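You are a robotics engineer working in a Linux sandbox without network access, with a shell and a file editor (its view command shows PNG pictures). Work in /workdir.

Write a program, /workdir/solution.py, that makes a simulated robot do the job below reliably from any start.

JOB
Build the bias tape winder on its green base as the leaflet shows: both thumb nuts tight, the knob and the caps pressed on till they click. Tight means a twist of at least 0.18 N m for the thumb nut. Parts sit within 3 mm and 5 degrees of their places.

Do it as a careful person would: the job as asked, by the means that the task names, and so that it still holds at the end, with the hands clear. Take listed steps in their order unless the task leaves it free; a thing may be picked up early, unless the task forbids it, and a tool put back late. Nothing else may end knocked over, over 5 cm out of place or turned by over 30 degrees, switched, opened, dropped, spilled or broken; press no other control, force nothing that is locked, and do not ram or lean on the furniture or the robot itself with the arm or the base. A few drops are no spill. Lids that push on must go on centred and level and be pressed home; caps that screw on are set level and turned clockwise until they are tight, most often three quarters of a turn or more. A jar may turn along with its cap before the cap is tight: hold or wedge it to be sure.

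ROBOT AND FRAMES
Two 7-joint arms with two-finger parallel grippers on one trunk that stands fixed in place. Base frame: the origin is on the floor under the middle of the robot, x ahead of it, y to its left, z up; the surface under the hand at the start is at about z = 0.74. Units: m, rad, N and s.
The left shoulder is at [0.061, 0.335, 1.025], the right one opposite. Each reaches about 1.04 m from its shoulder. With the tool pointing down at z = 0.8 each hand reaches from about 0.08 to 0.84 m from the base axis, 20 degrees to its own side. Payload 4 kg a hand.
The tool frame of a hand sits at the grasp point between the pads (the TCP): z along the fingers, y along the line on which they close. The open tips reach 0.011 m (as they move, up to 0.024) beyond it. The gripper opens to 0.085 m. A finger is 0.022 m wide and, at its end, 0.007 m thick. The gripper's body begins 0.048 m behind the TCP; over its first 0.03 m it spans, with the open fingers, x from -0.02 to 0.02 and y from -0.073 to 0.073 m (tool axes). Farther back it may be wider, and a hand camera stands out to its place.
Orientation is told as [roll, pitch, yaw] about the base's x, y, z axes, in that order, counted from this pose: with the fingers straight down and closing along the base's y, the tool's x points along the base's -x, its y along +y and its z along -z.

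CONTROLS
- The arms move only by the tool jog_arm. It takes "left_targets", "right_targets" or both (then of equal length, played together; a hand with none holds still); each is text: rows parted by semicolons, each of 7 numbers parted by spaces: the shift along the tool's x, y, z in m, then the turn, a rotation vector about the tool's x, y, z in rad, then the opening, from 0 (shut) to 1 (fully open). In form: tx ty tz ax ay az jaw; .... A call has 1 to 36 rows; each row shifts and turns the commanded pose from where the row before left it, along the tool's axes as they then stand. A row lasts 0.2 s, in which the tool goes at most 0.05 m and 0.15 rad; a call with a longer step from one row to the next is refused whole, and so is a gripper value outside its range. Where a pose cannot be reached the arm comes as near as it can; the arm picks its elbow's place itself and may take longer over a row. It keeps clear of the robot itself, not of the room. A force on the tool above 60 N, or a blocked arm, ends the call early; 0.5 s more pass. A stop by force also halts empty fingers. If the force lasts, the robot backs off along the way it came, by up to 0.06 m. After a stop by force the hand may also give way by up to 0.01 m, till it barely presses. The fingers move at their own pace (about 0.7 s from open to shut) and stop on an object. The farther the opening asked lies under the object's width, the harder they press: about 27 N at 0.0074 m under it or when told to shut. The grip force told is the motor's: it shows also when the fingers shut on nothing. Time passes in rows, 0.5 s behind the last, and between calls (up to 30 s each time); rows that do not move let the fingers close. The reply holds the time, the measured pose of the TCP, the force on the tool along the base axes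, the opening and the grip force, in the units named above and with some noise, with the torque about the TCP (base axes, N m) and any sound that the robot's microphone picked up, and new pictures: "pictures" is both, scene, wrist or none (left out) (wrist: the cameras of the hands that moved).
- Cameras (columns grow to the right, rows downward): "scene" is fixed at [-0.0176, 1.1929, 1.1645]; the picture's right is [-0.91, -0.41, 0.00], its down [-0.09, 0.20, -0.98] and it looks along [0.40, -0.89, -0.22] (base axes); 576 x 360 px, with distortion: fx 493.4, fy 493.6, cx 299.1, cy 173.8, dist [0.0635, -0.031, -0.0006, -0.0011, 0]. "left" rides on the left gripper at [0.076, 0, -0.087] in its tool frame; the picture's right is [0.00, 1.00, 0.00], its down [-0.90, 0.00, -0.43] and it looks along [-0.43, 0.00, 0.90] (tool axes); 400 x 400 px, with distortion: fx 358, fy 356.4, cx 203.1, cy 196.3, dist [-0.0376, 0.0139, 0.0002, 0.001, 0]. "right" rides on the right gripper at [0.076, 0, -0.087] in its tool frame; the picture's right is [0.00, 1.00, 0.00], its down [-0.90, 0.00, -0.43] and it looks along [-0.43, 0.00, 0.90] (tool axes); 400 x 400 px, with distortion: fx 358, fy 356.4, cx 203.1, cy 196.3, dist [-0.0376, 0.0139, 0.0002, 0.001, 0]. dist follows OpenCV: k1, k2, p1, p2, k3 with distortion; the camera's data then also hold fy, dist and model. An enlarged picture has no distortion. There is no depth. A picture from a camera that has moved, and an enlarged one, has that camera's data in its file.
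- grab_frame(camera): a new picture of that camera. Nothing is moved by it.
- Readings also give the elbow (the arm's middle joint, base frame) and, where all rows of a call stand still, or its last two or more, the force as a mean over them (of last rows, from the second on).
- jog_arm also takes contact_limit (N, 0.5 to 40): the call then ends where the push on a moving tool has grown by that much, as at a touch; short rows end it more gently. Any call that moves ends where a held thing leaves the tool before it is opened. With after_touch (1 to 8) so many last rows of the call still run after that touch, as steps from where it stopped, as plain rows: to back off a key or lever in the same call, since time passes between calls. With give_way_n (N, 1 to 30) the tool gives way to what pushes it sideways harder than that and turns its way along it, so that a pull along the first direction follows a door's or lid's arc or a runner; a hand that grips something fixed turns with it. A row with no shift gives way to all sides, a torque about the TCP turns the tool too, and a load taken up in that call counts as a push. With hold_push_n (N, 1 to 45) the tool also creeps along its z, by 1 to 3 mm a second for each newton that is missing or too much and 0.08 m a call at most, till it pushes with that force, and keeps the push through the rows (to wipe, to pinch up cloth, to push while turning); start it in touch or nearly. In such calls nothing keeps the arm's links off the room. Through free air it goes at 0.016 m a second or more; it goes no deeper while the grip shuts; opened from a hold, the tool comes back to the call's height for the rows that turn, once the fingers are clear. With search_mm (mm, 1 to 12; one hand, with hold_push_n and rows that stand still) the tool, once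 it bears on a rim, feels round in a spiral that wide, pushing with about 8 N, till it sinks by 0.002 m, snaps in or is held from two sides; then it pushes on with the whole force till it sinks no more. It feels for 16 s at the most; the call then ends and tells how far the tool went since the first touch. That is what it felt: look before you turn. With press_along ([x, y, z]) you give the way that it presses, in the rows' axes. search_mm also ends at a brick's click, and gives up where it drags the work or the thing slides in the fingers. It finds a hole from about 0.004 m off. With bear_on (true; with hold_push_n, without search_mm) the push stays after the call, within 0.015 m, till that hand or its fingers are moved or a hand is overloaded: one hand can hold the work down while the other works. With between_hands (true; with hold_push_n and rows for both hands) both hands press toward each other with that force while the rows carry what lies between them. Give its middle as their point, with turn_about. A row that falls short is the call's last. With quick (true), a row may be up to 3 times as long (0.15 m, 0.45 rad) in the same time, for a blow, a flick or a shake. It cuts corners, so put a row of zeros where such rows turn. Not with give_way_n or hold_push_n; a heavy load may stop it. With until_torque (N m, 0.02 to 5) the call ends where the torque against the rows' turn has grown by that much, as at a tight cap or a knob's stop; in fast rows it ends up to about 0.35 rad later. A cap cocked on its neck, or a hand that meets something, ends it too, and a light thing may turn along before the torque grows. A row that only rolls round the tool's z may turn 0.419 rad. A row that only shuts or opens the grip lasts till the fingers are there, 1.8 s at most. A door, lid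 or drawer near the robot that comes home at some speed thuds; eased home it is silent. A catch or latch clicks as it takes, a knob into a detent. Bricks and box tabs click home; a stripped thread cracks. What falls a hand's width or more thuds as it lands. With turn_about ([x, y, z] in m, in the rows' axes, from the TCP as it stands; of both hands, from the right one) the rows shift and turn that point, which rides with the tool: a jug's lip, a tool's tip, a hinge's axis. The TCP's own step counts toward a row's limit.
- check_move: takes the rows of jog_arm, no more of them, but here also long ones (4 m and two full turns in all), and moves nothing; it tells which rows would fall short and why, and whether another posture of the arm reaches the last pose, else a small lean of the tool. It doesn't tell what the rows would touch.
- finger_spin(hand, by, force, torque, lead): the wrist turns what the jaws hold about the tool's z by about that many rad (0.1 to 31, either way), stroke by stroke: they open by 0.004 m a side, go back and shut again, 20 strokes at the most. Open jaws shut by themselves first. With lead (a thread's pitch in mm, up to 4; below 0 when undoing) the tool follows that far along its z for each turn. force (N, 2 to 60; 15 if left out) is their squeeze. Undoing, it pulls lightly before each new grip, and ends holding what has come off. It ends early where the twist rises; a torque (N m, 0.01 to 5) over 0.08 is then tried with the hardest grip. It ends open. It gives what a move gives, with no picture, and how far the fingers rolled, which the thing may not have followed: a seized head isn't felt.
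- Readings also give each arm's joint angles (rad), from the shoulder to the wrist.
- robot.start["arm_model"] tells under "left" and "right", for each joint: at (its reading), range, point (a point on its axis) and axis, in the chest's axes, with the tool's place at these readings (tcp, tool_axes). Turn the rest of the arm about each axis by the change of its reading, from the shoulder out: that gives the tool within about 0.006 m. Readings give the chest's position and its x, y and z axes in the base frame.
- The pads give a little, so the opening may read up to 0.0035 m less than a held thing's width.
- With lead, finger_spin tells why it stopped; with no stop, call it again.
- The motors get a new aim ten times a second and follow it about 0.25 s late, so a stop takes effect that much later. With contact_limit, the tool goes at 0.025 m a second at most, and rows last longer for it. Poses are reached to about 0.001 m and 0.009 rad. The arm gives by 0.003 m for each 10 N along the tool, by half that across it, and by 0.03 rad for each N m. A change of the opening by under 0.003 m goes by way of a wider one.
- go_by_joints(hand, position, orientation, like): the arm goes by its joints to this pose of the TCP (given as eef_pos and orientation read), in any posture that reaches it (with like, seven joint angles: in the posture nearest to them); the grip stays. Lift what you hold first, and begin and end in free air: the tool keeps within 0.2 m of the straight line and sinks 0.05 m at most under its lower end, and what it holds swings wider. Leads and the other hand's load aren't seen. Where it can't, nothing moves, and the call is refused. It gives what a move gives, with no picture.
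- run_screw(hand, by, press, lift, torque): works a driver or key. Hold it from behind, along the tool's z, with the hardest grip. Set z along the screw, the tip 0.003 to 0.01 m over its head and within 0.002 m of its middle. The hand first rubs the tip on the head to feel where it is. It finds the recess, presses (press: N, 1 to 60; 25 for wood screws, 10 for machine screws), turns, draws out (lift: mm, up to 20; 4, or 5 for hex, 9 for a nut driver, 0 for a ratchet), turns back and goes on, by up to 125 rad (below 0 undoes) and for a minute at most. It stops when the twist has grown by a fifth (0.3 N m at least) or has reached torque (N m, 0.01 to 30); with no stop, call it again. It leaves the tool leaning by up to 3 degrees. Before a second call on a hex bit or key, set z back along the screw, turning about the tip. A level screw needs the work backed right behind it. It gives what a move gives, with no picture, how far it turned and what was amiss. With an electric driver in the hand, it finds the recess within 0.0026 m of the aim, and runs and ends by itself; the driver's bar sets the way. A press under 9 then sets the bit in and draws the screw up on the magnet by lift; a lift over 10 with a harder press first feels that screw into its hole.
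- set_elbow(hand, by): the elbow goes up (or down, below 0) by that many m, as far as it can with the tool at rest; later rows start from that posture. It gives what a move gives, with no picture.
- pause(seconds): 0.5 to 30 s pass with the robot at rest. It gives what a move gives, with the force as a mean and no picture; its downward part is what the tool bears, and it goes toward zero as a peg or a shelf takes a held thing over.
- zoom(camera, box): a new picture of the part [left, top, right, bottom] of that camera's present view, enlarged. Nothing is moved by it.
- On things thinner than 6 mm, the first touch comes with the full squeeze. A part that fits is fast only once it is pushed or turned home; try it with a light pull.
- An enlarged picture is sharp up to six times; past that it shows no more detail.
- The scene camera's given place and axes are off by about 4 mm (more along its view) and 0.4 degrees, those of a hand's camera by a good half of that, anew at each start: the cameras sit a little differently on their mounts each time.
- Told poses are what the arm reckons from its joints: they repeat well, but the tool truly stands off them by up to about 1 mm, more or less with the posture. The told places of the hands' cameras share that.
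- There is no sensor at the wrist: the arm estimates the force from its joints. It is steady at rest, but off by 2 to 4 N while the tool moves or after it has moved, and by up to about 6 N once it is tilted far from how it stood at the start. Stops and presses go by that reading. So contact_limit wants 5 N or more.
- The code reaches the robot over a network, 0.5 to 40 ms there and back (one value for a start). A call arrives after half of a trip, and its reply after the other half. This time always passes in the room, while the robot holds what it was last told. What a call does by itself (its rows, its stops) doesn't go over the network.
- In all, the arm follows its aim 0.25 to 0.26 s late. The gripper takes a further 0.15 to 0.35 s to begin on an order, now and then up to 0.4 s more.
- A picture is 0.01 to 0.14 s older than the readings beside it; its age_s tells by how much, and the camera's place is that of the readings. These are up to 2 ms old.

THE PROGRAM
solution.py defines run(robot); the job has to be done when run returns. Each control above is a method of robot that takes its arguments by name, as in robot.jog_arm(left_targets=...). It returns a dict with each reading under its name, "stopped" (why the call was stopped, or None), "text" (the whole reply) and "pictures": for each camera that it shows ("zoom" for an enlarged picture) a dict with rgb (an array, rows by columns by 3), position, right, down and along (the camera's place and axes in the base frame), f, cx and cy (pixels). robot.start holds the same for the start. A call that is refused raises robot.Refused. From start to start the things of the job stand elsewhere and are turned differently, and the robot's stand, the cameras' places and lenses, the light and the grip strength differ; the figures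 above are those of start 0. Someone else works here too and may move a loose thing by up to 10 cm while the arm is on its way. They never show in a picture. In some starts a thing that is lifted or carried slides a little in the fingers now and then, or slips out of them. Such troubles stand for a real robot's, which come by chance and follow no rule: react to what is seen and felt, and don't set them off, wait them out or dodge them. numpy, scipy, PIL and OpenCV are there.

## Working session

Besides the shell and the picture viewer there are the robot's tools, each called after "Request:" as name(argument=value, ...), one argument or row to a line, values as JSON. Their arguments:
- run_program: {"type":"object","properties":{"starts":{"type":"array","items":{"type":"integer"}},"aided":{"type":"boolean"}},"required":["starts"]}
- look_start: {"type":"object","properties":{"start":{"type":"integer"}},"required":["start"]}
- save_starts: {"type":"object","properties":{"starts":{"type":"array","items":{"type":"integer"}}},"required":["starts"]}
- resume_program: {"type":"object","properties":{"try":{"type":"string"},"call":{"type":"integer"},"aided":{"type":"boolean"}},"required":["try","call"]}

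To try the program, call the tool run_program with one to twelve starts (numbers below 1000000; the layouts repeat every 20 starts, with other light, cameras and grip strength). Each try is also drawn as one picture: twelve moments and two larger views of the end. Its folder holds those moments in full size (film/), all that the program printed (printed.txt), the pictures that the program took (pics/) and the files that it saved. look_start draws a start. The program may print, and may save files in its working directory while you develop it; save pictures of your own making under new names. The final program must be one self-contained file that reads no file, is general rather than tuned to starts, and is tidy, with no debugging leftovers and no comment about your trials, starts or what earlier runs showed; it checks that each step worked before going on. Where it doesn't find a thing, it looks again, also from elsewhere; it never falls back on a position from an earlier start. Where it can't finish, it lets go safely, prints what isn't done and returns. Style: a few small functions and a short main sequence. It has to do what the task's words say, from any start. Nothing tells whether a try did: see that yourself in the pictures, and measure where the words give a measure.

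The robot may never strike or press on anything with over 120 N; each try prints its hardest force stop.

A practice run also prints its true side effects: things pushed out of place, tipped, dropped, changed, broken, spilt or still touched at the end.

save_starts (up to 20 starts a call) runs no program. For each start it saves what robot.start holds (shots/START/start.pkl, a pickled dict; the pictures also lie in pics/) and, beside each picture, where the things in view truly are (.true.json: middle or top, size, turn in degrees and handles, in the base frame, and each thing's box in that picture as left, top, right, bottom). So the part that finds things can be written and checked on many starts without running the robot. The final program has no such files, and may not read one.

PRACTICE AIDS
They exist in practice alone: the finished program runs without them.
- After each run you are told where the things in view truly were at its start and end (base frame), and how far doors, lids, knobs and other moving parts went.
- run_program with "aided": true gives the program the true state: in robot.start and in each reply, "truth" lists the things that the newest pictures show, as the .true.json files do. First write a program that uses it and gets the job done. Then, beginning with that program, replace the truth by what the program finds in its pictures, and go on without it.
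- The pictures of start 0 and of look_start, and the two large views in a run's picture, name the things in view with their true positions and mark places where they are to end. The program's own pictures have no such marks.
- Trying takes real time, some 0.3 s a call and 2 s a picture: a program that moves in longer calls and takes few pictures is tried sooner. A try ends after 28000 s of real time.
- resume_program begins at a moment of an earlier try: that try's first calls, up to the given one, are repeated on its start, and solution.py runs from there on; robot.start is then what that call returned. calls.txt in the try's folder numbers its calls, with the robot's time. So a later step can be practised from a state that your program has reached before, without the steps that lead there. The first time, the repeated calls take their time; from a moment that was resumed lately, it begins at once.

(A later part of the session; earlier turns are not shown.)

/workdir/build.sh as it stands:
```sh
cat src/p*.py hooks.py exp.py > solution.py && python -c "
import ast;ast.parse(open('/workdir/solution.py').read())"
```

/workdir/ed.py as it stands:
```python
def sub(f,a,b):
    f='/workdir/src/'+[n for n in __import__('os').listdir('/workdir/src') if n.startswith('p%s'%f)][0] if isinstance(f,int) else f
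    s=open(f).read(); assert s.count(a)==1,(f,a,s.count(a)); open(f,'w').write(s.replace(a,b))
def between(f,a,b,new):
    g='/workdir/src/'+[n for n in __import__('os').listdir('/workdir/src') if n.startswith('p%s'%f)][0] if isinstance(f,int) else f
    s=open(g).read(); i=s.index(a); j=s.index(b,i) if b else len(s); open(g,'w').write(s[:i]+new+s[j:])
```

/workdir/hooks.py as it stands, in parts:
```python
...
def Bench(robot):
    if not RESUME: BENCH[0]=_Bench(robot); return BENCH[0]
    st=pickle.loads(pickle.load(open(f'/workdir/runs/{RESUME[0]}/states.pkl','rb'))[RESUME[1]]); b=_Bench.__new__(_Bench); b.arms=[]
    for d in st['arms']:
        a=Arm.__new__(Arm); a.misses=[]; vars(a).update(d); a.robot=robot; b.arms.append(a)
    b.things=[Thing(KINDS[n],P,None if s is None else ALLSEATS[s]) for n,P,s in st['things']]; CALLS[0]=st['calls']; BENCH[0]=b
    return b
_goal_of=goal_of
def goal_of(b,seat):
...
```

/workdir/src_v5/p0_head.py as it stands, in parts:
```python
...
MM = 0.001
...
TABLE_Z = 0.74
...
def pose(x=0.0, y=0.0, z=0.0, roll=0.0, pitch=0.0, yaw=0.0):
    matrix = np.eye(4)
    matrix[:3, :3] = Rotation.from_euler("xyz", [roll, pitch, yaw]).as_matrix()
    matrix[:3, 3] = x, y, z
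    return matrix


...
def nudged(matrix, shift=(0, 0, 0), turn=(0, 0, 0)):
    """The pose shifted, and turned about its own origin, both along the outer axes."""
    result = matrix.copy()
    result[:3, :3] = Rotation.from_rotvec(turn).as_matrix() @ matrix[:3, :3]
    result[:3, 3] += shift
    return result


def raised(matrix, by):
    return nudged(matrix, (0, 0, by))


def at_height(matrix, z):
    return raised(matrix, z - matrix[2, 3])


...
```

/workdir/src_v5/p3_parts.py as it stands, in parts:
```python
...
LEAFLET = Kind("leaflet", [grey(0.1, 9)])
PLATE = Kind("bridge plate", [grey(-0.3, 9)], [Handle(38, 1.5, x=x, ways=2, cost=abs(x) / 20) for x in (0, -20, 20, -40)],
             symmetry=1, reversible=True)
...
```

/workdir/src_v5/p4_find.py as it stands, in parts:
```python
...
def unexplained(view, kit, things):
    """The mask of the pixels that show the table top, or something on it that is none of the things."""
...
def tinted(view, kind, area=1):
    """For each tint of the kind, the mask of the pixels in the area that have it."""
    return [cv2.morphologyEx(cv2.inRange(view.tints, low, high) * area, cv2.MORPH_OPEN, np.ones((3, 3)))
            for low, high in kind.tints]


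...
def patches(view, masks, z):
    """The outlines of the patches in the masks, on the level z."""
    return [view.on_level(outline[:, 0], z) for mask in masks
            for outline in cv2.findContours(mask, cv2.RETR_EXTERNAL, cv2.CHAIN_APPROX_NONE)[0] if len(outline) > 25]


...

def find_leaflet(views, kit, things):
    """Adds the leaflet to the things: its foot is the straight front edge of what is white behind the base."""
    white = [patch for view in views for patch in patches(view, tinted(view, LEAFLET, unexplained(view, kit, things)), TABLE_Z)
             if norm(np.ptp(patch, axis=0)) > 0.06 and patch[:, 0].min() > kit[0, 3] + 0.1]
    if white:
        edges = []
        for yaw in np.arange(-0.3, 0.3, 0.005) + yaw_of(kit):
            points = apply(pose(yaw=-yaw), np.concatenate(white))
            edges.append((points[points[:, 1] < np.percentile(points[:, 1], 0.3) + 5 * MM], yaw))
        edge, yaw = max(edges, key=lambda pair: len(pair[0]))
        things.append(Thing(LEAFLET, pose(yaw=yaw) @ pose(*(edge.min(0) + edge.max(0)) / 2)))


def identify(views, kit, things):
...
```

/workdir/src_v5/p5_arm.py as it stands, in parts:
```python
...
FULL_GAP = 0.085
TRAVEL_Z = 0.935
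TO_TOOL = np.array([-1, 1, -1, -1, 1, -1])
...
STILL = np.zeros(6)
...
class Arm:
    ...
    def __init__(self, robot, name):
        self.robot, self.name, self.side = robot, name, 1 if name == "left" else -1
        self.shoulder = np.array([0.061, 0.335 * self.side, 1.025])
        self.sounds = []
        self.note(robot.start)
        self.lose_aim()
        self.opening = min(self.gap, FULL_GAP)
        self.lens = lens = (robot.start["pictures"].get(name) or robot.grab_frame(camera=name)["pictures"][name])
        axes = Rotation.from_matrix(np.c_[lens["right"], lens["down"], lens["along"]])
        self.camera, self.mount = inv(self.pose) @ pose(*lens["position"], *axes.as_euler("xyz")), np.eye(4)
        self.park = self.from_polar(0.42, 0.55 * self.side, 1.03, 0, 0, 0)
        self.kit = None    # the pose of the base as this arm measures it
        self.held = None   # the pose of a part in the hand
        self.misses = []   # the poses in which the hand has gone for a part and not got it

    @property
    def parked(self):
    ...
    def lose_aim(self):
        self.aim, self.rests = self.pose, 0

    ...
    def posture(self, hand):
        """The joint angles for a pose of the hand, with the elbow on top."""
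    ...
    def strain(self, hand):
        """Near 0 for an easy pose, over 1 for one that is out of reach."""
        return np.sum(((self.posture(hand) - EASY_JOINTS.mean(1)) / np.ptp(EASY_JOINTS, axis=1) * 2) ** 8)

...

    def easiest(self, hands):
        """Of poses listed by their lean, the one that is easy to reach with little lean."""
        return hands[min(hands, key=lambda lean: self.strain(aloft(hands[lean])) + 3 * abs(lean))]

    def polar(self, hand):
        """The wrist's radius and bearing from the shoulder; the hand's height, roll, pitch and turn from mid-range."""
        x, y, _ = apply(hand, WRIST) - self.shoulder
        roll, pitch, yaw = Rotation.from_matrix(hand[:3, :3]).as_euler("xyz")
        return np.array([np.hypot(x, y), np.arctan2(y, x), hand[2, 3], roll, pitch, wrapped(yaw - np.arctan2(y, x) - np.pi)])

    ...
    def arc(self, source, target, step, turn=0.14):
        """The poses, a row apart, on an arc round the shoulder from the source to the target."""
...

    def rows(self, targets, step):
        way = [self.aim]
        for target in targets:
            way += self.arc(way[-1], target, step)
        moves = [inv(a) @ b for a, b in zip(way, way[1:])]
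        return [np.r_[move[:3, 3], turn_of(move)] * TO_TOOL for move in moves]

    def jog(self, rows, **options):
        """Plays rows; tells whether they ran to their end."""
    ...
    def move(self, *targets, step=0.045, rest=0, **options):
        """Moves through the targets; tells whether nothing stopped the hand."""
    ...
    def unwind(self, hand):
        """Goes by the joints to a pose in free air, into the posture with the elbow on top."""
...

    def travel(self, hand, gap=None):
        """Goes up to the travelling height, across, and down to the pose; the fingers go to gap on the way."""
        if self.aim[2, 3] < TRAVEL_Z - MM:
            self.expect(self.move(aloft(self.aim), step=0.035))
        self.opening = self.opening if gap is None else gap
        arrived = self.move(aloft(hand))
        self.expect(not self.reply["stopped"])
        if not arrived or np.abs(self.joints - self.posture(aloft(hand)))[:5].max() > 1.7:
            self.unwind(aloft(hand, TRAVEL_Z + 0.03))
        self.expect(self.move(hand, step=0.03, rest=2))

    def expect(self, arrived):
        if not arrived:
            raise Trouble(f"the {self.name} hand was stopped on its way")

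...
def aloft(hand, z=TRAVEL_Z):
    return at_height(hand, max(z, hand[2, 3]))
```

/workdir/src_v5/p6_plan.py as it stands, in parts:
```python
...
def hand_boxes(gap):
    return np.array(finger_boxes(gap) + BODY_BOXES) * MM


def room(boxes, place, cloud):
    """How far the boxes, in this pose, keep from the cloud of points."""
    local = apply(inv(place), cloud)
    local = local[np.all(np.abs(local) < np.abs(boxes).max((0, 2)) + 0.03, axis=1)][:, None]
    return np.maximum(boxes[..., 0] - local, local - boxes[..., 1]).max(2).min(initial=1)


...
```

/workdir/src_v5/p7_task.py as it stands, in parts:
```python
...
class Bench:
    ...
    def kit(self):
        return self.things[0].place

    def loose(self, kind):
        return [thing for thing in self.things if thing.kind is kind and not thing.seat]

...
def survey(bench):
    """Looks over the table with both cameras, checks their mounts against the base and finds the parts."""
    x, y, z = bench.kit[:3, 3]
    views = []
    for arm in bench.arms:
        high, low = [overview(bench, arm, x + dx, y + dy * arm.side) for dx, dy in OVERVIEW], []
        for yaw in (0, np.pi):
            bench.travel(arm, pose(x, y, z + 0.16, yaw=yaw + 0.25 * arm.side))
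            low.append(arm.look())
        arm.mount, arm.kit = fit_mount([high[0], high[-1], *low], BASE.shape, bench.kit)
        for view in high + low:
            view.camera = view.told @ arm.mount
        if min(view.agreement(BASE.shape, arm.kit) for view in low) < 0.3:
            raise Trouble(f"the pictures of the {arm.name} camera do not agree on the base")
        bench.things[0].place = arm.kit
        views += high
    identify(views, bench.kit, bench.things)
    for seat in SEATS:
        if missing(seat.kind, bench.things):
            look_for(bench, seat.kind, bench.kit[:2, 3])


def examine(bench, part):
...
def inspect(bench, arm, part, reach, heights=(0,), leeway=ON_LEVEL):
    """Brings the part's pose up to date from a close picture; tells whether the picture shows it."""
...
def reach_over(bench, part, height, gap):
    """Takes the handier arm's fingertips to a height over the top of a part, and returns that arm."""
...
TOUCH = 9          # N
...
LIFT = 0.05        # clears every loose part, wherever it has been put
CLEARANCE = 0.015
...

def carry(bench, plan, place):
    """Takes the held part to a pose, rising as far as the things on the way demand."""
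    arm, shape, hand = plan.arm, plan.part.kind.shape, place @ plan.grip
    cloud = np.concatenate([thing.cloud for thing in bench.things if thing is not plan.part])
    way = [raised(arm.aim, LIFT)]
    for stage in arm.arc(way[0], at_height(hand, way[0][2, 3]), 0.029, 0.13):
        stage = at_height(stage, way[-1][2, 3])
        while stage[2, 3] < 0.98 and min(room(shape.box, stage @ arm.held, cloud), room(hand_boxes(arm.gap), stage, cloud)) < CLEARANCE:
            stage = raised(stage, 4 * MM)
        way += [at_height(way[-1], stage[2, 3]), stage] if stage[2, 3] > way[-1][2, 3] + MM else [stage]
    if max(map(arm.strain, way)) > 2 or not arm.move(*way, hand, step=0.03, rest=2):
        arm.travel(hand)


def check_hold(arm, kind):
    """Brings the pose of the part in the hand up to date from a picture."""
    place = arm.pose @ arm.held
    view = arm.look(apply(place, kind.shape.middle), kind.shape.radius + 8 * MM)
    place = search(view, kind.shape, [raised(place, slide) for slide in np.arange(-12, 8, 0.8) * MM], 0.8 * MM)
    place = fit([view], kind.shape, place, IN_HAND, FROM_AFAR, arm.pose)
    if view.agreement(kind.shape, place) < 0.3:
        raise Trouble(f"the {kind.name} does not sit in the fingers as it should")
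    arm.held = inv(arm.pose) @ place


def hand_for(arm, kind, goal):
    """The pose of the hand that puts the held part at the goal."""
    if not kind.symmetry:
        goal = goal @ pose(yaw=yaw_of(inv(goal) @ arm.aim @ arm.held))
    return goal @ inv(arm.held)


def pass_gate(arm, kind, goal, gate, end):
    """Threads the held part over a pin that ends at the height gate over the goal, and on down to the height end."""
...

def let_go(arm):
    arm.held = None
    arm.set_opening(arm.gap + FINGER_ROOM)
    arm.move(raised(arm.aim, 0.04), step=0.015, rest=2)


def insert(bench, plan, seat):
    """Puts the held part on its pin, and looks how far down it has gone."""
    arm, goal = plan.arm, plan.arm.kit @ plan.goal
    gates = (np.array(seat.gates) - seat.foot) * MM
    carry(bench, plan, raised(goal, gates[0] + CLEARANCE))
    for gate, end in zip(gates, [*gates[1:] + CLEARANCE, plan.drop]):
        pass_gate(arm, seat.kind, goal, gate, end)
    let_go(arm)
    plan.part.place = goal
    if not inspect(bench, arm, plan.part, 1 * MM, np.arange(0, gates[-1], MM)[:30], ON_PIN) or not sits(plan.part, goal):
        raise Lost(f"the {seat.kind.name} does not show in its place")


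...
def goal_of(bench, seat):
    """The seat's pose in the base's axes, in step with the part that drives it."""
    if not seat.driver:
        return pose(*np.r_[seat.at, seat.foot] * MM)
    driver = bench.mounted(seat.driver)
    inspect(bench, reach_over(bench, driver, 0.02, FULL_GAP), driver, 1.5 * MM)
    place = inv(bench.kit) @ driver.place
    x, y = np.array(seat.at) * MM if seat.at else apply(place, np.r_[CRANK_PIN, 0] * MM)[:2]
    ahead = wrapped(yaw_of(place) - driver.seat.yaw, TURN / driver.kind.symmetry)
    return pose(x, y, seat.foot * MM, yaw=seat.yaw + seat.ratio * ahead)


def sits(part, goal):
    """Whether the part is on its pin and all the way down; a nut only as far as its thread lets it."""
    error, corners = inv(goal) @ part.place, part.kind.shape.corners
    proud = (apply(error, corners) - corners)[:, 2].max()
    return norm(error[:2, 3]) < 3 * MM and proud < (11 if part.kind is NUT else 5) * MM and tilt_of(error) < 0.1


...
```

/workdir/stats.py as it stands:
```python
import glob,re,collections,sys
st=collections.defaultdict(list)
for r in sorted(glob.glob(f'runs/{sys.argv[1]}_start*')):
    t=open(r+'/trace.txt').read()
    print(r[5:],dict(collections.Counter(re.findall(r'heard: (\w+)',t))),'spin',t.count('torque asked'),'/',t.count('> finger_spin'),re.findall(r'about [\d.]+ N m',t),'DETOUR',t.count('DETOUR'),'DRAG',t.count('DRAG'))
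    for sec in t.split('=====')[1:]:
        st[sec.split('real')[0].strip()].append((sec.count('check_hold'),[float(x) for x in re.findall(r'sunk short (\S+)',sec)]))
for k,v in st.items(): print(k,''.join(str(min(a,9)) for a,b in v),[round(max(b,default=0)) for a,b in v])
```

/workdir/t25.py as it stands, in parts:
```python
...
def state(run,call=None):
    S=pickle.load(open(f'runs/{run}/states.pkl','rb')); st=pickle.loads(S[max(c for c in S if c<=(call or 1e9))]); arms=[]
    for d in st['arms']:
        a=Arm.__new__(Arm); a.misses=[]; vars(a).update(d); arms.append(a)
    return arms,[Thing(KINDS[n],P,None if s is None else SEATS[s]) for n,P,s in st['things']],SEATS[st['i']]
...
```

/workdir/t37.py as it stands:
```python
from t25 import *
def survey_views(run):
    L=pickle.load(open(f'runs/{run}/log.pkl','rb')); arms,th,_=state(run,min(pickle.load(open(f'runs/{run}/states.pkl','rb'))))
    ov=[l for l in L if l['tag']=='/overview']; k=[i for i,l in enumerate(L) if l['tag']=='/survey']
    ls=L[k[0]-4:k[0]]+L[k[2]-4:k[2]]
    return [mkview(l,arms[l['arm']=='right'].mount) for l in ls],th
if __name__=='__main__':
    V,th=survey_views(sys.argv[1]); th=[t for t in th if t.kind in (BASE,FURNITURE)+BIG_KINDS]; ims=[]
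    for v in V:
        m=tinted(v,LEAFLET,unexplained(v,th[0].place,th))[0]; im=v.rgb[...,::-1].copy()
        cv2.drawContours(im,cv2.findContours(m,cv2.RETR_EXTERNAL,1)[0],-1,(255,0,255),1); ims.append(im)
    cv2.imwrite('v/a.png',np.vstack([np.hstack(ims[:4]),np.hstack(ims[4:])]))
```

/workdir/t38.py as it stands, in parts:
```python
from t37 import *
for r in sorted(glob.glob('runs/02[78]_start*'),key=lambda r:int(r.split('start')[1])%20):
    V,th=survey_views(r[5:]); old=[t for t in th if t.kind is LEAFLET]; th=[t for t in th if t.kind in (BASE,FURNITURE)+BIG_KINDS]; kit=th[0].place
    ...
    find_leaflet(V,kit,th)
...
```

```bash
cd /workdir && cat > e1.py <<'E'
from ed import *
between(4,'def find_leaflet','    if white:','''def find_leaflet(views, kit, things):
    """Adds the leaflet to the things: its foot is the straight front edge of the broad white patches behind the base."""
    white = [patch for view in views for patch in patches(view, tinted(view, LEAFLET, unexplained(view, kit, things)), TABLE_Z)
             if min(cv2.minAreaRect(patch[:, :2].astype(np.float32))[1]) > 0.04 and patch[:, 0].min() > kit[0, 3] + 0.1]
''')
sub(5,'''        self.misses = []   # the poses in which the hand has gone for a part and not got it
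''','''        self.misses = []   # the poses in which the hand has gone for a part and not got it
        self.fence = 1.0   # the x beyond which the hand must not swing or turn
''')
between(5,'    def easiest','    def polar','''    def easiest(self, hands):
        """Of poses listed by their lean, the one that is easy to reach, with little lean and this side of the fence."""
        def cost(lean):
            return self.strain(aloft(hands[lean])) + 3 * abs(lean) + 50 * max(0, hands[lean][0, 3] - self.fence)

        return hands[min(hands, key=cost)]

''')
sub(5,'''    def rows(self, targets, step):''','''    def swing(self, source, target, step, bulk=0.0):
        """Likewise, but drawn back so that a load of that radius stays this side of the fence."""
        def drawn_back(hand):
            return nudged(hand, (min(0, self.fence - bulk - hand[0, 3]), 0, 0))

        return [*self.arc(source, drawn_back(source), step), *map(drawn_back, self.arc(source, target, step, 0.13))]

    def rows(self, targets, step):''')
between(5,'    def travel','    def expect','''    def travel(self, hand, gap=None, bulk=0.0):
        """Goes up to the travelling height, across, and down to the pose; the fingers go to gap on the way."""
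        if self.aim[2, 3] < TRAVEL_Z - MM:
            self.expect(self.move(aloft(self.aim), step=0.035))
        self.opening = self.opening if gap is None else gap
        way = self.swing(self.aim, aloft(hand), 0.044, bulk)
        arrived = self.move(*way)
        self.expect(not self.reply["stopped"])
        if not arrived or np.abs(self.joints - self.posture(way[-1]))[:5].max() > 1.7:
            self.unwind(aloft(way[-1], TRAVEL_Z + 0.03))
        self.expect(self.move(aloft(hand), hand, step=0.03, rest=2))

''')
between(7,'def carry','def check_hold','''def carry(bench, plan, place):
    """Takes the held part to a pose, rising as far as the things on the way demand."""
    arm, shape, hand = plan.arm, plan.part.kind.shape, place @ plan.grip
    cloud = np.concatenate([thing.cloud for thing in bench.things if thing is not plan.part])

    def blocked(stage):
        return min(room(shape.box, stage @ arm.held, cloud), room(hand_boxes(arm.gap), stage, cloud)) < CLEARANCE

    way = [raised(arm.aim, LIFT)]
    stages = arm.swing(way[0], at_height(hand, way[0][2, 3]), 0.029, shape.radius)
    for stage in stages + arm.arc(stages[-1], at_height(hand, way[0][2, 3]), 0.029):
        stage = at_height(stage, way[-1][2, 3])
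        while stage[2, 3] < 0.98 and blocked(stage):
            stage = raised(stage, 4 * MM)
        way += [at_height(way[-1], stage[2, 3]), stage]
    if max(map(arm.strain, way)) > 2 or not arm.move(*way, hand, step=0.03, rest=2):
        arm.travel(hand, bulk=shape.radius)


''')
sub(5,'''        moves = [inv(a) @ b for a, b in zip(way, way[1:])]
''','''        moves = [inv(a) @ b for a, b in zip(way, way[1:]) if not np.allclose(a, b)]
''')
sub(7,'''        bench.things[0].place = arm.kit
        views += high
    identify(views, bench.kit, bench.things)
''','''        views += high
    left, right = (arm.kit for arm in bench.arms)
    bench.things[0].place = nudged(left, (right - left)[:3, 3] / 2)
    identify(views, bench.kit, bench.things)
    for arm, leaflet in product(bench.arms, bench.loose(LEAFLET)):
        arm.fence = leaflet.cloud[:, 0].min() - 0.015
''')
sub(7,'''    inspect(bench, reach_over(bench, driver, 0.02, FULL_GAP), driver, 1.5 * MM)
    place = inv(bench.kit) @ driver.place
''','''    arm = reach_over(bench, driver, 0.02, FULL_GAP)
    place = inv(arm.kit if inspect(bench, arm, driver, 3 * MM) else bench.kit) @ driver.place
''')
sub(7,'norm(error[:2, 3]) < 3 * MM','norm(error[:2, 3]) < 5 * MM')
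E
python e1.py && python t38.py | cut -c1-70
```

```text
100 [ 29. 262.  -1.] [ 31. 262.  -1.] [467. -35. -90.] [(21, 8, 263), 
120 [ 26. 263.  -1.] [ 26. 263.  -1.] [467. -35. -90.] [(20, 7, 263), 
121 [128. 262.  -1.] [128. 262.  -1.] [467. -35. -90.] [(88, 115, 260)
101 [129. 263.  -1.] [129. 263.  -1.] [467. -35. -90.] [(86, 112, 261)
122 [  9. 119.  -2.] [-98. 186.  -2.] [569.  65. -90.] [(110, 153, 187
102 [-91. 191.  -2.] [-91. 191.  -2.] [566.  65. -90.] [(114, 163, 190
103 [-85. 249.  -3.] [-85. 249.  -3.] [517.  65. -90.] [(97, 75, 250),
104 [ 11. 255.   0.] [ 32. 255.  -0.] [517.  65. -90.] [(37, 22, 253),
105 [ 86. 251.  -4.] [ 86. 251.  -4.] [417. -85. -90.] [(91, 129, 249)
125 [ 86. 251.  -4.] [ 86. 251.  -4.] [417. -85. -90.] [(84, 121, 249)
106 [-14. 272.   0.] [-33. 272.   0.] [517.  15. -90.] [(59, 33, 270),
107 [ 57. 262.  -2.] [ 53. 262.  -2.] [468. 115. -90.] [(86, 110, 259)
108 [ -4. 265.   0.] [ -4. 265.   0.] [567.  15. -90.] [(49, 31, 263),
109 [ -1. 267.   2.] [ -1. 267.   2.] [467.  15. -90.] [(46, 27, 259),
110 [ 26. 267.   2.] [ 26. 267.   2.] [517. -85. -90.] [(94, 117, 260)
111 [  9. 256.   0.] [ 44. 257.   0.] [517.  64. -90.] [(39, 23, 254),
112 [-84. 261.  -1.] [-84. 261.  -1.] [517.  65. -90.] [(99, 113, 261)
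113 [ 25. 255.   1.] [ 25. 255.   1.] [517.  15. -90.] [(21, 8, 251), 
114 [ 75. 246.  -2.] [ 75. 246.  -2.] [567. -35. -90.] [(116, 204, 245
115 [-92. 263.   2.] [-92. 263.   2.] [467.  15. -90.] [(113, 139, 253
116 [-27. 224.  -0.] [-27. 224.  -0.] [567. 116. -90.] [(77, 80, 222),
117 [ 42. 264.   3.] [ 42. 264.   3.] [467. -35. -90.] [(105, 137, 253
118 [116. 259.  -4.] [116. 259.  -4.] [516. -84. -90.] [(79, 113, 260)
119 [ -4. 270.   1.] [ -4. 270.   1.] [466. -35. -90.] [(47, 27, 265),
```

```bash
cd /workdir && python - <<'E'
from ed import *
sub(4,'[1]) > 0.04 and','[1]) > 0.02 and')
E
python stats.py 027 | tail -19; python stats.py 028 | tail -19
```

```text
0 thrust collar 111111111111 [0, 0, 1, 0, 0, 0, 0, 0, 0, 0, 0, 0]
1 thrust collar 111111111111 [0, 1, 0, 2, 1, 1, 2, 0, 0, 1, 0, 2]
2 thrust collar 111111111111 [1, -2, -1, -1, -1, -1, -1, 0, 0, -1, -1, -1]
3 large gear 111111111111 [1, 0, 1, 1, 1, 1, 1, 1, 1, 1, 1, 0]
4 idler gear 111111111111 [0, 1, 1, 1, 1, 1, 1, 1, 0, 1, 0, 0]
5 small gear 111111111111 [0, 0, 0, 0, 0, 1, 0, 0, 0, 1, 0, 0]
6 bridge pillar 331151311131 [53, 53, 0, 0, 55, 2, 53, 0, 1, 2, 53, 1]
7 bridge pillar 131113131111 [1, 53, 2, 1, 2, 53, 0, 53, 1, 2, 1, 0]
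8 bridge plate 242222222224 [1, 10, 7, 2, 7, 17, 10, 0, 1, 11, 1, 7]
9 thumb nut 111111111111 [9, 9, 8, 8, 8, 9, 8, 8, 7, 8, 7, 8]
10 thumb nut 111111111111 [8, 8, 8, 8, 8, 8, 8, 8, 9, 8, 7, 8]
11 guide roller 111111111111 [0, 0, 0, 0, 0, 0, 0, 1, 0, 0, 0, 0]
12 crank arm 111111111111 [0, 0, 0, 1, 0, 0, 0, 0, 0, 0, 0, 0]
13 lower reel flange 111111111111 [1, 0, 0, 0, 0, 0, 0, 0, 0, 0, 0, 1]
14 knob 111111111111 [0, -1, 0, 2, 0, 0, 0, -1, 0, 0, 3, 0]
15 reel core 111111111111 [1, 1, 1, 1, 1, 1, 1, 1, 1, 0, 1, 1]
16 upper reel flange 111111111111 [1, 1, 1, 1, 1, 1, 1, 1, 1, 1, 1, 1]
17 cap 111111111111 [1, 0, 1, 0, 0, 1, 0, 1, 0, 0, 0, 1]
18 cap 111111111111 [0, 1, 0, 1, 1, 1, 0, 1, 1, 0, 1, 0]
0 thrust collar 111111111111 [1, 0, 1, 1, 1, 0, 0, 0, 0, 1, 0, 1]
1 thrust collar 111111111111 [2, 2, 1, 1, 1, 0, 1, 0, 2, 2, 0, 0]
2 thrust collar 111111111111 [-1, -1, -1, -1, -1, 0, -2, 1, 1, 0, -2, -1]
3 large gear 111111111111 [1, 1, 1, 1, 1, 1, 1, 1, 1, 2, 0, 1]
4 idler gear 111111111191 [0, 0, 1, 1, 1, 1, 1, 0, 0, 1, 40, 1]
5 small gear 11111111111 [0, 0, 0, 0, 1, 1, 0, 0, 1, 1, 1]
6 bridge pillar 11111111111 [0, 0, 1, 0, 1, 1, 1, 0, 3, 2, 1]
7 bridge pillar 11111121111 [1, 1, 0, 1, 1, 3, 53, 1, 1, 2, 1]
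8 bridge plate 22242222622 [10, 1, 13, 10, 1, 1, 1, 1, 11, 1, 1]
9 thumb nut 1111111111 [9, 8, 8, 8, 9, 7, 8, 9, 8, 9]
10 thumb nut 1111111111 [7, 7, 8, 8, 9, 7, 7, 7, 8, 7]
11 guide roller 1111111111 [-1, 0, 0, 0, 0, 1, -1, 0, 0, 0]
12 crank arm 1111111111 [1, 0, 0, 0, 0, 1, 1, 0, 1, 1]
13 lower reel flange 1111111111 [1, 0, 0, 0, 1, 0, 0, 0, 0, 0]
14 knob 1111311111 [0, 0, 0, 0, 19, 1, 1, 0, 0, 0]
15 reel core 1111111111 [1, 1, 1, 1, 1, 1, 1, 1, 2, 1]
16 upper reel flange 1111111111 [1, 1, 1, 1, 2, 1, 1, 1, 2, 1]
17 cap 1111111111 [0, 0, 1, 0, 1, 0, 0, 0, 0, 0]
18 cap 1111111111 [1, 0, 1, 0, 2, 0, 0, 1, 1, 0]
```

```bash
cd /workdir && for r in 117 119 118 116; do echo == $r; grep -n -B6 -A6 -E "fingers missed|met something|collar does not show" runs/028_start$r/trace.txt | cut -c1-230; done
```

```text
== 117
1-  46   80.0 found 19 [array([466.9, -34.2, -90. ]), array([466.7, -35.2, -89.8])]
2-  46   80.0 ===== 0 thrust collar real 291
3-  46   80.0   state
4-  46   80.0   plan left 0.44 leans [0. 0.] drop 0 at [583.7 221.2 740.    0.    0.   -1.8] to [-67.8   0.    0.    0.    0.   60. ]
5-  52  121.0   fit 13 inspect l agr 0.80 d [ 0.5  0.2 -0.  -0.   0.   0.5]
6:  54  125.7 !! the fingers missed the thrust collar; looking for it
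7-  68  148.8   locate 14 thrust collar from [583. 221. 745.] at [570. 211. 759.] tilt 89 agr [0.03 0.02 0.03]
8-  83  182.2   locate 18 thrust collar from [659. 171. 745.] at [659. 171. 746.] tilt 0 agr [0.66 0.81 0.74]
9-  83  182.2   state
10-  83  182.2   plan left 0.24 leans [0. 0.] drop 0 at [658.8 171.  740.8   0.    0.    0.4] to [-67.8   0.    0.    0.    0.   75. ]
11-  87  198.5   fit 21 inspect l agr 0.70 d [ 0.5 -0.2 -0.  -0.   0.  -0.5]
12-  91  207.0   fit 22 check_hold l agr 0.57 d [ 0.6  0.  -0.6  0.  -0.5  0.1]
== 119
1-  46   80.2 found 19 [array([467.2, -34.9, -89.9]), array([466.4, -34.7, -90. ])]
2-  46   80.2 ===== 0 thrust collar real 307
3-  46   80.2   state
4-  46   80.2   plan left 0.45 leans [0. 0.] drop 0 at [497.  185.  740.    0.   -0.    0.5] to [-67.8   0.    0.    0.    0.   75. ]
5-  52  121.1   fit 13 inspect l agr 0.73 d [-0.2  0.2 -0.   0.  -0.  -0.8]
6:  54  125.8 !! the fingers missed the thrust collar; looking for it
7-  68  146.7   locate 14 thrust collar from [497. 185. 745.] at [466. 194. 784.] tilt 90 agr [0.02 0.15 0.02]
8-  83  179.5   locate 18 thrust collar from [572. 146. 745.] at [572. 146. 746.] tilt 0 agr [0.64 0.71 0.83]
9-  83  179.5   state
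10-  83  179.5   plan left 0.24 leans [0. 0.] drop 0 at [572.  145.6 740.5  -0.    0.    0.7] to [-67.8   0.    0.    0.    0.   75. ]
11-  87  198.4   fit 21 inspect l agr 0.71 d [ 0.5 -0.1 -0.   0.  -0.   0.2]
12-  91  206.4   fit 22 check_hold l agr 0.62 d [ 0.3 -0.2 -0.1 -0.  -0.1 -0.2]
== 118
117- 314  786.2   fit 60 inspect r agr 0.67 d [ 0.   0.   0.3 -0.   0.   0.4]
118- 314  786.2 ===== 11 guide roller real 1393
119- 314  786.2   state
120- 314  786.2   plan right 0.32 leans [0. 0.] drop 0 at [ 654.8 -511.   740.    -0.     0.    -0.8] to [107.1 -44.   41.    0.    0.  105. ]
121- 318  794.3   fit 61 inspect r agr 0.75 d [ 0.5 -0.3 -0.  -0.  -0.  -1.3]
122- 319  796.8   > jog_arm {'contact_limit': 9} z 786.7 F [-1.0, 3.1, -2.4] T [-0.23, -0.12, -0.17] gap 28.90 0.10 stopped in row 9 (right hand): CONTACT
123: 319  796.8 !! the fingers met something at the guide roller; looking for it
124- 333  817.3   locate 62 guide roller from [ 655. -512.  756.] at [ 656. -512.  758.] tilt 0 agr [0.69 0.74 0.68]
125- 333  817.3   state
126- 333  817.3   plan right 0.41 leans [0. 0.] drop 0 at [ 655.9 -511.8  741.8   -0.    -0.    -0.9] to [107.1 -44.   41.    0.    0.   15. ]
127- 337  828.5   fit 65 inspect r agr 0.71 d [ 0.4 -0.1 -0.  -0.  -0.  -0.9]
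128- 341  838.2   fit 66 check_hold r agr 0.52 d [ 1.   0.2 -1.1 -0.  -0.3 -0. ]
129- 343  844.8   sunk short 0.53 F [0.4, -1.4, 1.0] gap 17.90 34.80
== 116
19-  75  170.0   state
20-  75  170.0   plan left 1.19 leans [0.2 0.2] drop 28 at [747.  375.8 740.    0.    0.    0.9] to [60.1  0.   0.   0.   0.  60. ]
21-  79  176.9   fit 19 inspect l agr 0.70 d [ 0.2  0.   0.  -0.   0.   0.1]
22-  83  186.9   fit 20 check_hold l agr 0.60 d [ 0.8  0.3 -0.9  0.  -1.9 -0.4]
23-  86  198.2   sunk short -0.60 F [0.4, 0.4, 2.2] gap 19.70 25.80
24-  89  201.0   fit 21 inspect l agr 0.56 d [ 0.1  0.  -0.  -0.2  0.   0.6]
25:  89  201.0 !! the thrust collar does not show in its place; looking for it
26- 103  222.3   locate 22 thrust collar from [567.  55. 765.] at [566.  55. 760.] tilt 0 agr [0.65 0.68 0.59]
27- 103  222.3 mounted thrust collar [60.4 -0.8  0.6 -0.  -0.  90.3]
28- 103  222.3 ===== 3 large gear real 503
29- 103  222.3   state
30- 103  222.3   plan left 0.11 leans [0. 0.] drop 0 at [551.5 426.8 740.    0.    0.  -16.9] to [-67.8   0.   10.    0.    0.   90. ]
31- 107  238.6   fit 25 inspect l agr 0.47 d [-0.1 -0.   0.  -0.   0.  -0. ]
```

```bash
cd /workdir && cat > e2.py <<'E'
from ed import *
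sub(7,'''def let_go(arm):''','''def ease_down(arm, z):
    """Where the held part has caught on a shoulder, feels round with it till the hand is down at the height z."""
    for _ in range(3):
        if arm.pose[2, 3] > z + 4 * MM:
            down = -arm.pose[2, :3] * TO_TOOL[:3]
            arm.jog([STILL] * 2, hold_push_n=TOUCH, search_mm=2, press_along=down.tolist())
            arm.lose_aim()


def let_go(arm):''')
sub(7,'''        pass_gate(arm, seat.kind, goal, gate, end)
''','''        pass_gate(arm, seat.kind, goal, gate, end)
    if seat.kind is PLATE:
        ease_down(arm, hand_for(arm, PLATE, goal)[2, 3] + plan.drop)
''')
sub('hooks.py',"CALLS[0]=st['calls']; BENCH[0]=b\n","CALLS[0]=st['calls']; BENCH[0]=b\n    for a in b.arms: a.fence=b.loose(LEAFLET)[0].cloud[:,0].min()-0.015\n")
sub('t25.py',"a.misses=[];","a.misses=[]; a.fence=1.0;")
E
python e2.py; cat > exp.py <<'E'
RESUME=('028_start114',197); UNTIL=9
E
sh build.sh
```

```text
(no output)
```

Request:
resume_program(
  try="028_start114",
  call=197,
)

```text
start 114: the program ran to its end; ended at 484 s after 20 calls; force stops 0; side effects: none; picture: runs/029_start114/film.png
truly, at the start (base frame, m): thrust collar middle [0.463, 0.232, 0.745], turned -38.0 degrees; thrust collar middle [0.456, -0.102, 0.745], turned 126.0 degrees; thrust collar middle [0.402, -0.072, 0.745], turned 95.0 degrees; large gear middle [0.585, 0.24, 0.762], turned -117.0 degrees; idler gear middle [0.724, 0.274, 0.751], turned -33.0 degrees; small gear middle [0.432, 0.365, 0.762], turned 103.0 degrees; bridge pillar middle [0.743, 0.113, 0.756], turned -41.0 degrees; bridge pillar middle [0.402, 0.036, 0.756], turned -105.0 degrees; bridge plate middle [0.687, -0.121, 0.744], turned -92.0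 degrees; crank arm middle [0.446, 0.099, 0.756], turned -86.0 degrees; lower reel flange middle [0.481, -0.254, 0.748], turned -177.0 degrees; reel core middle [0.477, -0.419, 0.752], turned 18.0 degrees; upper reel flange middle [0.719, -0.388, 0.748], turned 25.0 degrees; guide roller middle [0.562, -0.257, 0.756], turned -69.0 degrees; thumb nut middle [0.728, 0.159, 0.748], turned 5.0 degrees; thumb nut middle [0.492, 0.372, 0.748], turned -112.0 degrees
truly, at the end (base frame, m): thrust collar middle [0.567, -0.095, 0.759], turned -59.0 degrees; thrust collar middle [0.567, -0.043, 0.759], turned 136.0 degrees; thrust collar middle [0.567, 0.033, 0.759], turned 95.0 degrees; large gear middle [0.567, 0.033, 0.786], turned -180.0 degrees; idler gear middle [0.567, -0.043, 0.775], turned -58.0 degrees; small gear middle [0.567, -0.095, 0.786], turned 91.0 degrees; bridge pillar middle [0.567, -0.177, 0.77], turned -39.0 degrees; bridge pillar middle [0.567, 0.108, 0.77], turned -104.0 degrees; bridge plate middle [0.567, -0.034, 0.791], turned -90.0 degrees; crank arm middle [0.446, 0.099, 0.756], turned -86.0 degrees; lower reel flange middle [0.481, -0.254, 0.748], turned -177.0 degrees; reel core middle [0.477, -0.419, 0.752], turned 18.0 degrees; upper reel flange middle [0.719, -0.388, 0.748], turned 25.0 degrees; guide roller middle [0.562, -0.257, 0.756], turned -69.0 degrees; thumb nut middle [0.728, 0.159, 0.748], turned 5.0 degrees; thumb nut middle [0.492, 0.372, 0.748], turned -112.0 degrees
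```

```bash
cd /workdir && cut -c1-600 runs/029_start114/trace.txt; cat > exp.py <<'E'
RESUME=('027_start101',190); UNTIL=9
E
sh build.sh
```

```text
 197    0.0 ===== 8 bridge plate real 381
 197    0.0   state
 197    0.0   plan right 0.35 leans [0. 0.] drop 0 at [ 687.3 -120.9  740.    -0.     0.   -92.3] to [ 0.  0. 33.  0.  0.  0.]
 203  444.3   fit 0 inspect r agr 0.89 d [-0.2 -0.  -0.   0.  -0.  -0.2]
 207  453.2   fit 1 check_hold r agr 0.69 d [-0.3 -0.2  1.3  0.   0.5  0.1]
 209  459.9   sunk short -0.23 F [-3.2, -0.9, -1.1] gap 38.10 28.50
 210  459.9   fit 2 check_hold r agr 0.64 d [-0.2 -0.   0.2 -0.   0.   0. ]
 212  465.3   > jog_arm {'contact_limit': 9} z 819.0 F [0.0, -0.5, -1.1] T [0.06, 0.01, 0.12] gap 38.10 29.20 stopped in row 13 (right hand): CONTACT
 213  466.8   > jog_arm {'contact_limit': 9} z 818.6 F [-0.6, -1.0, -3.7] T [0.08, -0.18, -0.05] gap 38.10 28.30 stopped in row 5 (right hand): CONTACT
 213  466.8   sunk short 10.15 F [-0.6, -1.0, -3.7] gap 38.10 28.30
 214  481.6   > jog_arm {'hold_push_n': 9, 'search_mm': 2, 'press_along': [0.004999979166692708, 0.0039999393335793665, 0.9999795001367079]} z 809.6 F [-0.9, 1.4, -1.7] T [-0.13, -0.13, -0.1] gap 38.50 28.60 the right tool went since the first touch: [-0.0015, 0.0, -0.0001] | stopped in row 2 (right hand): it sank and bears again, or is held from two sides; the commanded pose is now the measured one
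 217  484.4   fit 3 inspect r agr 0.77 d [-0.3 -0.1  0.3  0.   0.1  0.1]
 217  484.4 mounted bridge plate [-0.3 -0.8 33.3  0.   0.1  0.1]
```

Request:
resume_program(
  try="027_start101",
  call=190,
)

```text
start 101: the program ran to its end; ended at 444 s after 16 calls; force stops 0; side effects: none; picture: runs/030_start101/film.png
truly, at the start (base frame, m): thrust collar middle [0.571, 0.299, 0.745], turned 136.0 degrees; thrust collar middle [0.532, 0.356, 0.745], turned -104.0 degrees; thrust collar middle [0.511, 0.309, 0.745], turned -58.0 degrees; large gear middle [0.414, 0.181, 0.762], turned 73.0 degrees; idler gear middle [0.564, 0.182, 0.751], turned -3.0 degrees; small gear middle [0.311, 0.221, 0.762], turned 8.0 degrees; bridge pillar middle [0.398, 0.31, 0.756], turned -42.0 degrees; bridge pillar middle [0.647, 0.132, 0.756], turned 133.0 degrees; bridge plate middle [0.605, -0.059, 0.744], turned -90.0 degrees; crank arm middle [0.347, -0.076, 0.756], turned 157.0 degrees; lower reel flange middle [0.375, -0.28, 0.748], turned 24.0 degrees; reel core middle [0.535, -0.349, 0.752], turned -11.0 degrees; upper reel flange middle [0.643, -0.42, 0.748], turned 153.0 degrees; guide roller middle [0.584, -0.325, 0.756], turned -178.0 degrees; thumb nut middle [0.325, 0.03, 0.748], turned -131.0 degrees; thumb nut middle [0.543, 0.101, 0.748], turned -77.0 degrees
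truly, at the end (base frame, m): thrust collar middle [0.467, 0.033, 0.759], turned 110.0 degrees; thrust collar middle [0.467, -0.095, 0.759], turned -156.0 degrees; thrust collar middle [0.467, -0.043, 0.759], turned -87.0 degrees; large gear middle [0.467, 0.033, 0.786], turned 90.0 degrees; idler gear middle [0.467, -0.043, 0.775], turned -25.0 degrees; small gear middle [0.467, -0.095, 0.786], turned 0.0 degrees; bridge pillar middle [0.467, -0.177, 0.77], turned -85.0 degrees; bridge pillar middle [0.467, 0.108, 0.77], turned 135.0 degrees; bridge plate middle [0.468, -0.035, 0.791], turned -90.0 degrees; crank arm middle [0.347, -0.076, 0.756], turned 157.0 degrees; lower reel flange middle [0.375, -0.28, 0.748], turned 24.0 degrees; reel core middle [0.535, -0.349, 0.752], turned -11.0 degrees; upper reel flange middle [0.643, -0.42, 0.748], turned 153.0 degrees; guide roller middle [0.584, -0.325, 0.756], turned -178.0 degrees; thumb nut middle [0.325, 0.03, 0.748], turned -131.0 degrees; thumb nut middle [0.543, 0.101, 0.748], turned -77.0 degrees
```

```bash
cd /workdir && cut -c1-600 runs/030_start101/trace.txt; cat > exp.py <<'E'
RESUME=('027_start111',167); UNTIL=9
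E
sh build.sh; for r in runs/02[78]_start*; do echo -n "$r "; awk '/===== 8/,/===== 9/' $r/trace.txt | grep -E "plan|sunk|mounted|check_hold" | head -6 | sed -E 's/^ *[0-9]+ +[0-9.]+ +//; s/leans//; s/drop.*at/ /; s/to \[.*//; s/F \[.*//; s/fit [0-9]+ check_hold . agr//; s/mounted bridge plate//; s/sunk short//' | tr '\n' ' ' | tr -s ' '; echo; done
```

```text
 190    0.0 ===== 8 bridge plate real 356
 190    0.0   state
 190    0.0   plan left 0.25 leans [0. 0.] drop 0 at [605.4 -58.7 740.   -0.    0.  -90. ] to [ 0.  0. 33.  0.  0.  0.]
 194  420.4   fit 0 inspect l agr 0.83 d [-0.5  0.1  0.  -0.  -0.  -0. ]
 198  429.1   fit 1 check_hold l agr 0.74 d [ 0.2  0.1 -0.  -0.  -0.3  0.1]
 200  435.3   sunk short -0.15 F [1.2, 0.1, 0.9] gap 38.00 43.70
 201  435.3   fit 2 check_hold l agr 0.78 d [ 0.   0.1  0.2 -0.   0.3  0.1]
 203  441.2   sunk short 0.52 F [-0.2, -0.8, 1.4] gap 38.00 43.90
 206  443.8   fit 3 inspect l agr 0.80 d [ 0.4  0.3  0.5 -0.  -0.  -0.1]
 206  443.8 mounted bridge plate [ 0.3  0.7 33.5  0.   0.  -0. ]
runs/027_start100 plan right 0.39 [0. 0.] [613.2 -79. 740. -0. 0. 60.6] 0.75 d [-0.6 0. 0.5 -0. -0.2 0.1] 0.32 0.77 d [-0. 0.1 0.6 -0. 0.4 -0. ] 1.32 [-0. 0.5 33.7 0. 0.2 -0. ] 
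runs/027_start101 plan left 0.25 [0. 0.] [605.4 -58.7 740. -0. 0. -90. ] 0.71 d [ 0. 0.1 0.1 -0. -0.2 -0. ] -0.11 0.75 d [-0.1 0.1 0. -0. 0.2 0.1] 9.84 plan right 0.13 [0.05 0. ] [467.4 -35.3 794.5 -0.8 -2.8 -90. ] 
runs/027_start102 plan left 2.67 [0. 0.] [707.8 120.8 740. 0. 0. -90.8] 0.72 d [ 0. -0.4 0.3 -0. -0.3 0. ] 0.50 0.71 d [-0.1 0. -0.1 -0. 0.3 0. ] 7.01 [ 0.6 1.4 33.5 -0. -0.1 -0. ] 
runs/027_start103 plan left 0.93 [0.2 0.2] [688.3 48.7 740. 0. 0. -80.1] 0.79 d [-0.5 0.2 0.7 -0. 0.4 -0. ] -0.45 0.80 d [-0. -0. 0. -0. -0.1 0. ] 1.67 [ 0.3 -0.8 33.5 0. 0.1 -0.3] 
runs/027_start104 plan right 0.60 [0. 0.] [ 716.3 -203. 740. -0. 0. 89.1] 0.55 d [-0.1 -0.1 1.3 0. 0.1 0.2] -1.08 0.56 d [-0. -0. -0.1 0. 0.4 -0. ] 7.22 [-0.1 0.5 33.7 0. -0.2 -0. ] 
runs/027_start105 plan left 0.16 [0. 0.] [609. -35.1 740. -0. 0. -88.6] plan right 5.33 [0.42 0.4 ] [492.4 -79.8 752.2 -7.2 0.3 -89.3] plan left 6.57 [0.41 0.4 ] [492.1 -79.8 751.3 -7.2 0.3 -89.4] 16.80 plan right 4.29 [0.13 0. ] [501. -63.9 740.9 -7.2 0.3 -91.5] 0.57 d [ 0.5 0.3 -0.2 0. -0.5 -0.3] 
runs/027_start106 plan right 0.40 [0. 0.] [647.8 -19.7 740. 0. 0. -87.1] 0.52 d [-0.4 -0.1 0.9 -0. 0.6 0. ] -0.37 0.51 d [ 0.1 0. 0. 0. -0. -0. ] 9.77 [-0.8 0.5 34.2 0. 0. 0.1] 
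runs/027_start107 plan left 0.34 [0. 0.] [661.6 62.4 740. 0. 0. 83. ] 0.69 d [ 0.1 -0. 0.5 -0. -0.3 0.1] -0.42 0.75 d [ 0.1 -0. 0.2 -0. 0.3 0.1] 0.26 [-1.5 -0.4 33.9 -0. 0.2 0.3] 
runs/027_start108 plan left 1.21 [0.2 0.2] [667.8 1.4 740. -0. 0. -93.9] 0.76 d [-0.1 -0. 0. -0. 0.1 -0.1] -0.05 0.83 d [ 0. 0. -0.1 -0. -0.2 0. ] 0.68 [-1.4 -0.8 34.1 0. 0.1 0. ] 
runs/027_start109 plan left 0.31 [0. 0.] [652.7 12.8 740. 0. 0. -99.1] 0.72 d [ 0. 0.1 0.6 -0. -0. 0. ] 0.97 0.76 d [ 0. -0. -0.2 0. 0.1 0. ] 10.83 [ 0.5 0.4 33.6 -0. -0.1 -0.2] 
runs/027_start110 plan right 0.32 [0. 0.] [685.6 -77.8 740. 0. 0. -89.8] 0.63 d [-0.1 0.1 0.8 -0. 0.3 0. ] -0.06 0.62 d [-0.1 0. -0.1 0. -0.1 0. ] 0.65 [-0.5 0.4 33.3 0. -0.1 -0.1] 
runs/027_start111 plan left 1.37 [0.2 0.2] [705.3 77.4 740. -0. 0. 101.9] 0.66 d [-0.2 0.2 0.5 -0. 0.3 -0. ] -1.14 0.61 d [-0.2 0. 0.1 0. -0.1 0. ] 7.47 plan right 0.33 [0.05 0. ] [517.1 65.7 794.6 0.8 2.8 -90.2] 
runs/028_start112 plan left 0.81 [0. 0.] [651.8 60.2 740. 0. 0. -90. ] 0.70 d [-0.4 -0. 1.5 -0. 0.5 -0. ] 0.60 0.76 d [ 0.2 -0.1 -1. 0. -0.5 0.1] 10.47 [ 0.2 0.7 33.6 0. 0.2 0.1] 
runs/028_start113 plan right 0.68 [0. 0.] [647.6 -26.5 740. -0. 0. 74.8] 0.80 d [-0. -0.1 1. -0. 0.2 0. ] -0.49 0.80 d [-0. -0. 0. -0. 0.1 0. ] 0.95 [-0.1 0.8 33.5 -0. 0.2 -0. ] 
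runs/028_start114 plan right 0.35 [0. 0.] [ 687.3 -120.9 740. -0. 0. -92.3] 0.70 d [ 0.1 -0.2 1.3 0. 0.5 -0.1] 0.18 0.64 d [-0.2 -0. 0.1 0. -0. 0. ] 12.71 plan left 0.33 [0.08 0. ] [568.3 -35.2 799.3 -1.5 4.1 -90.7] 
runs/028_start115 plan left 0.09 [0. 0.] [618.5 50.4 740. 0. 0. -94.3] 0.60 d [ 0.3 -0. 0.5 -0. -0.2 0.1] 0.06 0.65 d [ 0.1 -0. -0.3 -0. 0.1 -0. ] 9.69 plan right 0.33 [0.05 0. ] [467.4 15.3 795.2 0. 2.8 -90.1] 
runs/028_start116 plan left 0.23 [0. 0.] [710.2 174.8 740. 0. 0. -75.3] 0.60 d [ 0.3 0.2 0.5 -0. -0.2 0. ] -0.18 0.68 d [-0.1 0. 0.1 -0. 0.3 -0. ] 0.88 [ 0.3 -0.2 33.6 0. -0. 0. ] 
runs/028_start117 plan left 0.10 [0. 0.] [585.2 -40.2 740. -0. 0. -98.2] 0.64 d [ 0. -0. 0.2 -0. -0.2 0.1] 0.81 0.64 d [-0. 0. 0.2 -0. 0.3 -0.1] 0.57 [-1.2 0.7 33.6 0. -0. -0.2] 
runs/028_start118 plan right 0.33 [0. 0.] [ 636.7 -125.8 740. -0. 0. -82.6] 0.47 d [ 0.4 0.1 0.6 -0. 0.1 -0.1] -0.37 0.50 d [-0.5 0. 0.7 -0. 0.3 -0. ] 1.08 [ 0.5 0.3 33.9 -0. -0.1 -0.2] 
runs/028_start119 plan left 0.11 [0. 0.] [ 599.4 15.8 740. -0. -0. -109.8] 0.65 d [ 0.2 -0.4 0.3 -0. -0.3 -0.1] 0.07 0.68 d [-0. 0.1 0.5 -0. 0.4 0. ] 0.60 [ 0.7 0.8 33.3 -0. 0.1 0.2] 
runs/028_start120 plan right 0.39 [0. 0.] [613.8 -79.3 740. -0. 0. 60.7] plan right 0.39 [0. 0.] [613.2 -80.1 739.9 0. 0. 59.5] 0.77 d [-0.4 -0.1 0.9 0. 0.2 -0. ] -0.53 0.79 d [ 0.1 -0. -0.1 -0. 0. 0. ] 10.92 
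runs/028_start121 plan left 0.27 [0. 0.] [605.4 -58.9 740. 0. 0. -90. ] 0.66 d [-0.5 -0.1 0.7 -0. -0.3 0.1] 1.32 0.74 d [-0.1 0. 0.2 -0. 0.3 -0. ] 0.88 [ 0.5 -0.8 33.7 -0. 0. 0. ] 
runs/028_start122 
runs/028_start125 plan left 0.18 [0. 0.] [608.9 -35.2 740. -0. 0. -88.7] 0.73 d [-0.7 0.1 0.6 -0. 0.2 0. ] 0.42 0.70 d [-0.1 0.1 0.5 -0. 0.2 0. ] 1.16 [-0.3 -0.4 33.7 -0. 0.2 -0.1] 
```

Request:
resume_program(
  try="027_start111",
  call=167,
)

```text
start 111: the program ran to its end; ended at 428 s after 22 calls; force stops 0; side effects: none; picture: runs/031_start111/film.png
truly, at the start (base frame, m): thrust collar middle [0.4, 0.266, 0.745], turned -16.0 degrees; thrust collar middle [0.45, 0.477, 0.745], turned 161.0 degrees; thrust collar middle [0.655, 0.413, 0.745], turned -169.0 degrees; large gear middle [0.424, 0.365, 0.762], turned 159.0 degrees; idler gear middle [0.757, 0.376, 0.751], turned 92.0 degrees; small gear middle [0.61, 0.215, 0.762], turned 74.0 degrees; bridge pillar middle [0.337, 0.221, 0.756], turned 128.0 degrees; bridge pillar middle [0.642, 0.303, 0.756], turned -9.0 degrees; bridge plate middle [0.706, 0.077, 0.744], turned 102.0 degrees; crank arm middle [0.421, 0.125, 0.756], turned 87.0 degrees; lower reel flange middle [0.463, -0.155, 0.748], turned 42.0 degrees; reel core middle [0.46, -0.277, 0.752], turned 105.0 degrees; upper reel flange middle [0.617, -0.266, 0.748], turned 70.0 degrees; guide roller middle [0.683, -0.154, 0.756], turned -155.0 degrees; thumb nut middle [0.617, 0.116, 0.748], turned 176.0 degrees; thumb nut middle [0.592, -0.009, 0.748], turned -177.0 degrees
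truly, at the end (base frame, m): thrust collar middle [0.517, 0.005, 0.759], turned -54.0 degrees; thrust collar middle [0.517, 0.057, 0.759], turned 119.0 degrees; thrust collar middle [0.517, 0.133, 0.759], turned 161.0 degrees; large gear middle [0.517, 0.133, 0.786], turned 90.0 degrees; idler gear middle [0.517, 0.057, 0.775], turned 41.0 degrees; small gear middle [0.517, 0.005, 0.786], turned 91.0 degrees; bridge pillar middle [0.517, -0.077, 0.77], turned 98.0 degrees; bridge pillar middle [0.517, 0.208, 0.77], turned -21.0 degrees; bridge plate middle [0.517, 0.066, 0.791], turned -90.0 degrees; crank arm middle [0.421, 0.125, 0.756], turned 87.0 degrees; lower reel flange middle [0.463, -0.155, 0.748], turned 42.0 degrees; reel core middle [0.46, -0.277, 0.752], turned 105.0 degrees; upper reel flange middle [0.617, -0.266, 0.748], turned 70.0 degrees; guide roller middle [0.683, -0.154, 0.756], turned -155.0 degrees; thumb nut middle [0.617, 0.116, 0.748], turned 176.0 degrees; thumb nut middle [0.592, -0.009, 0.748], turned -177.0 degrees
```

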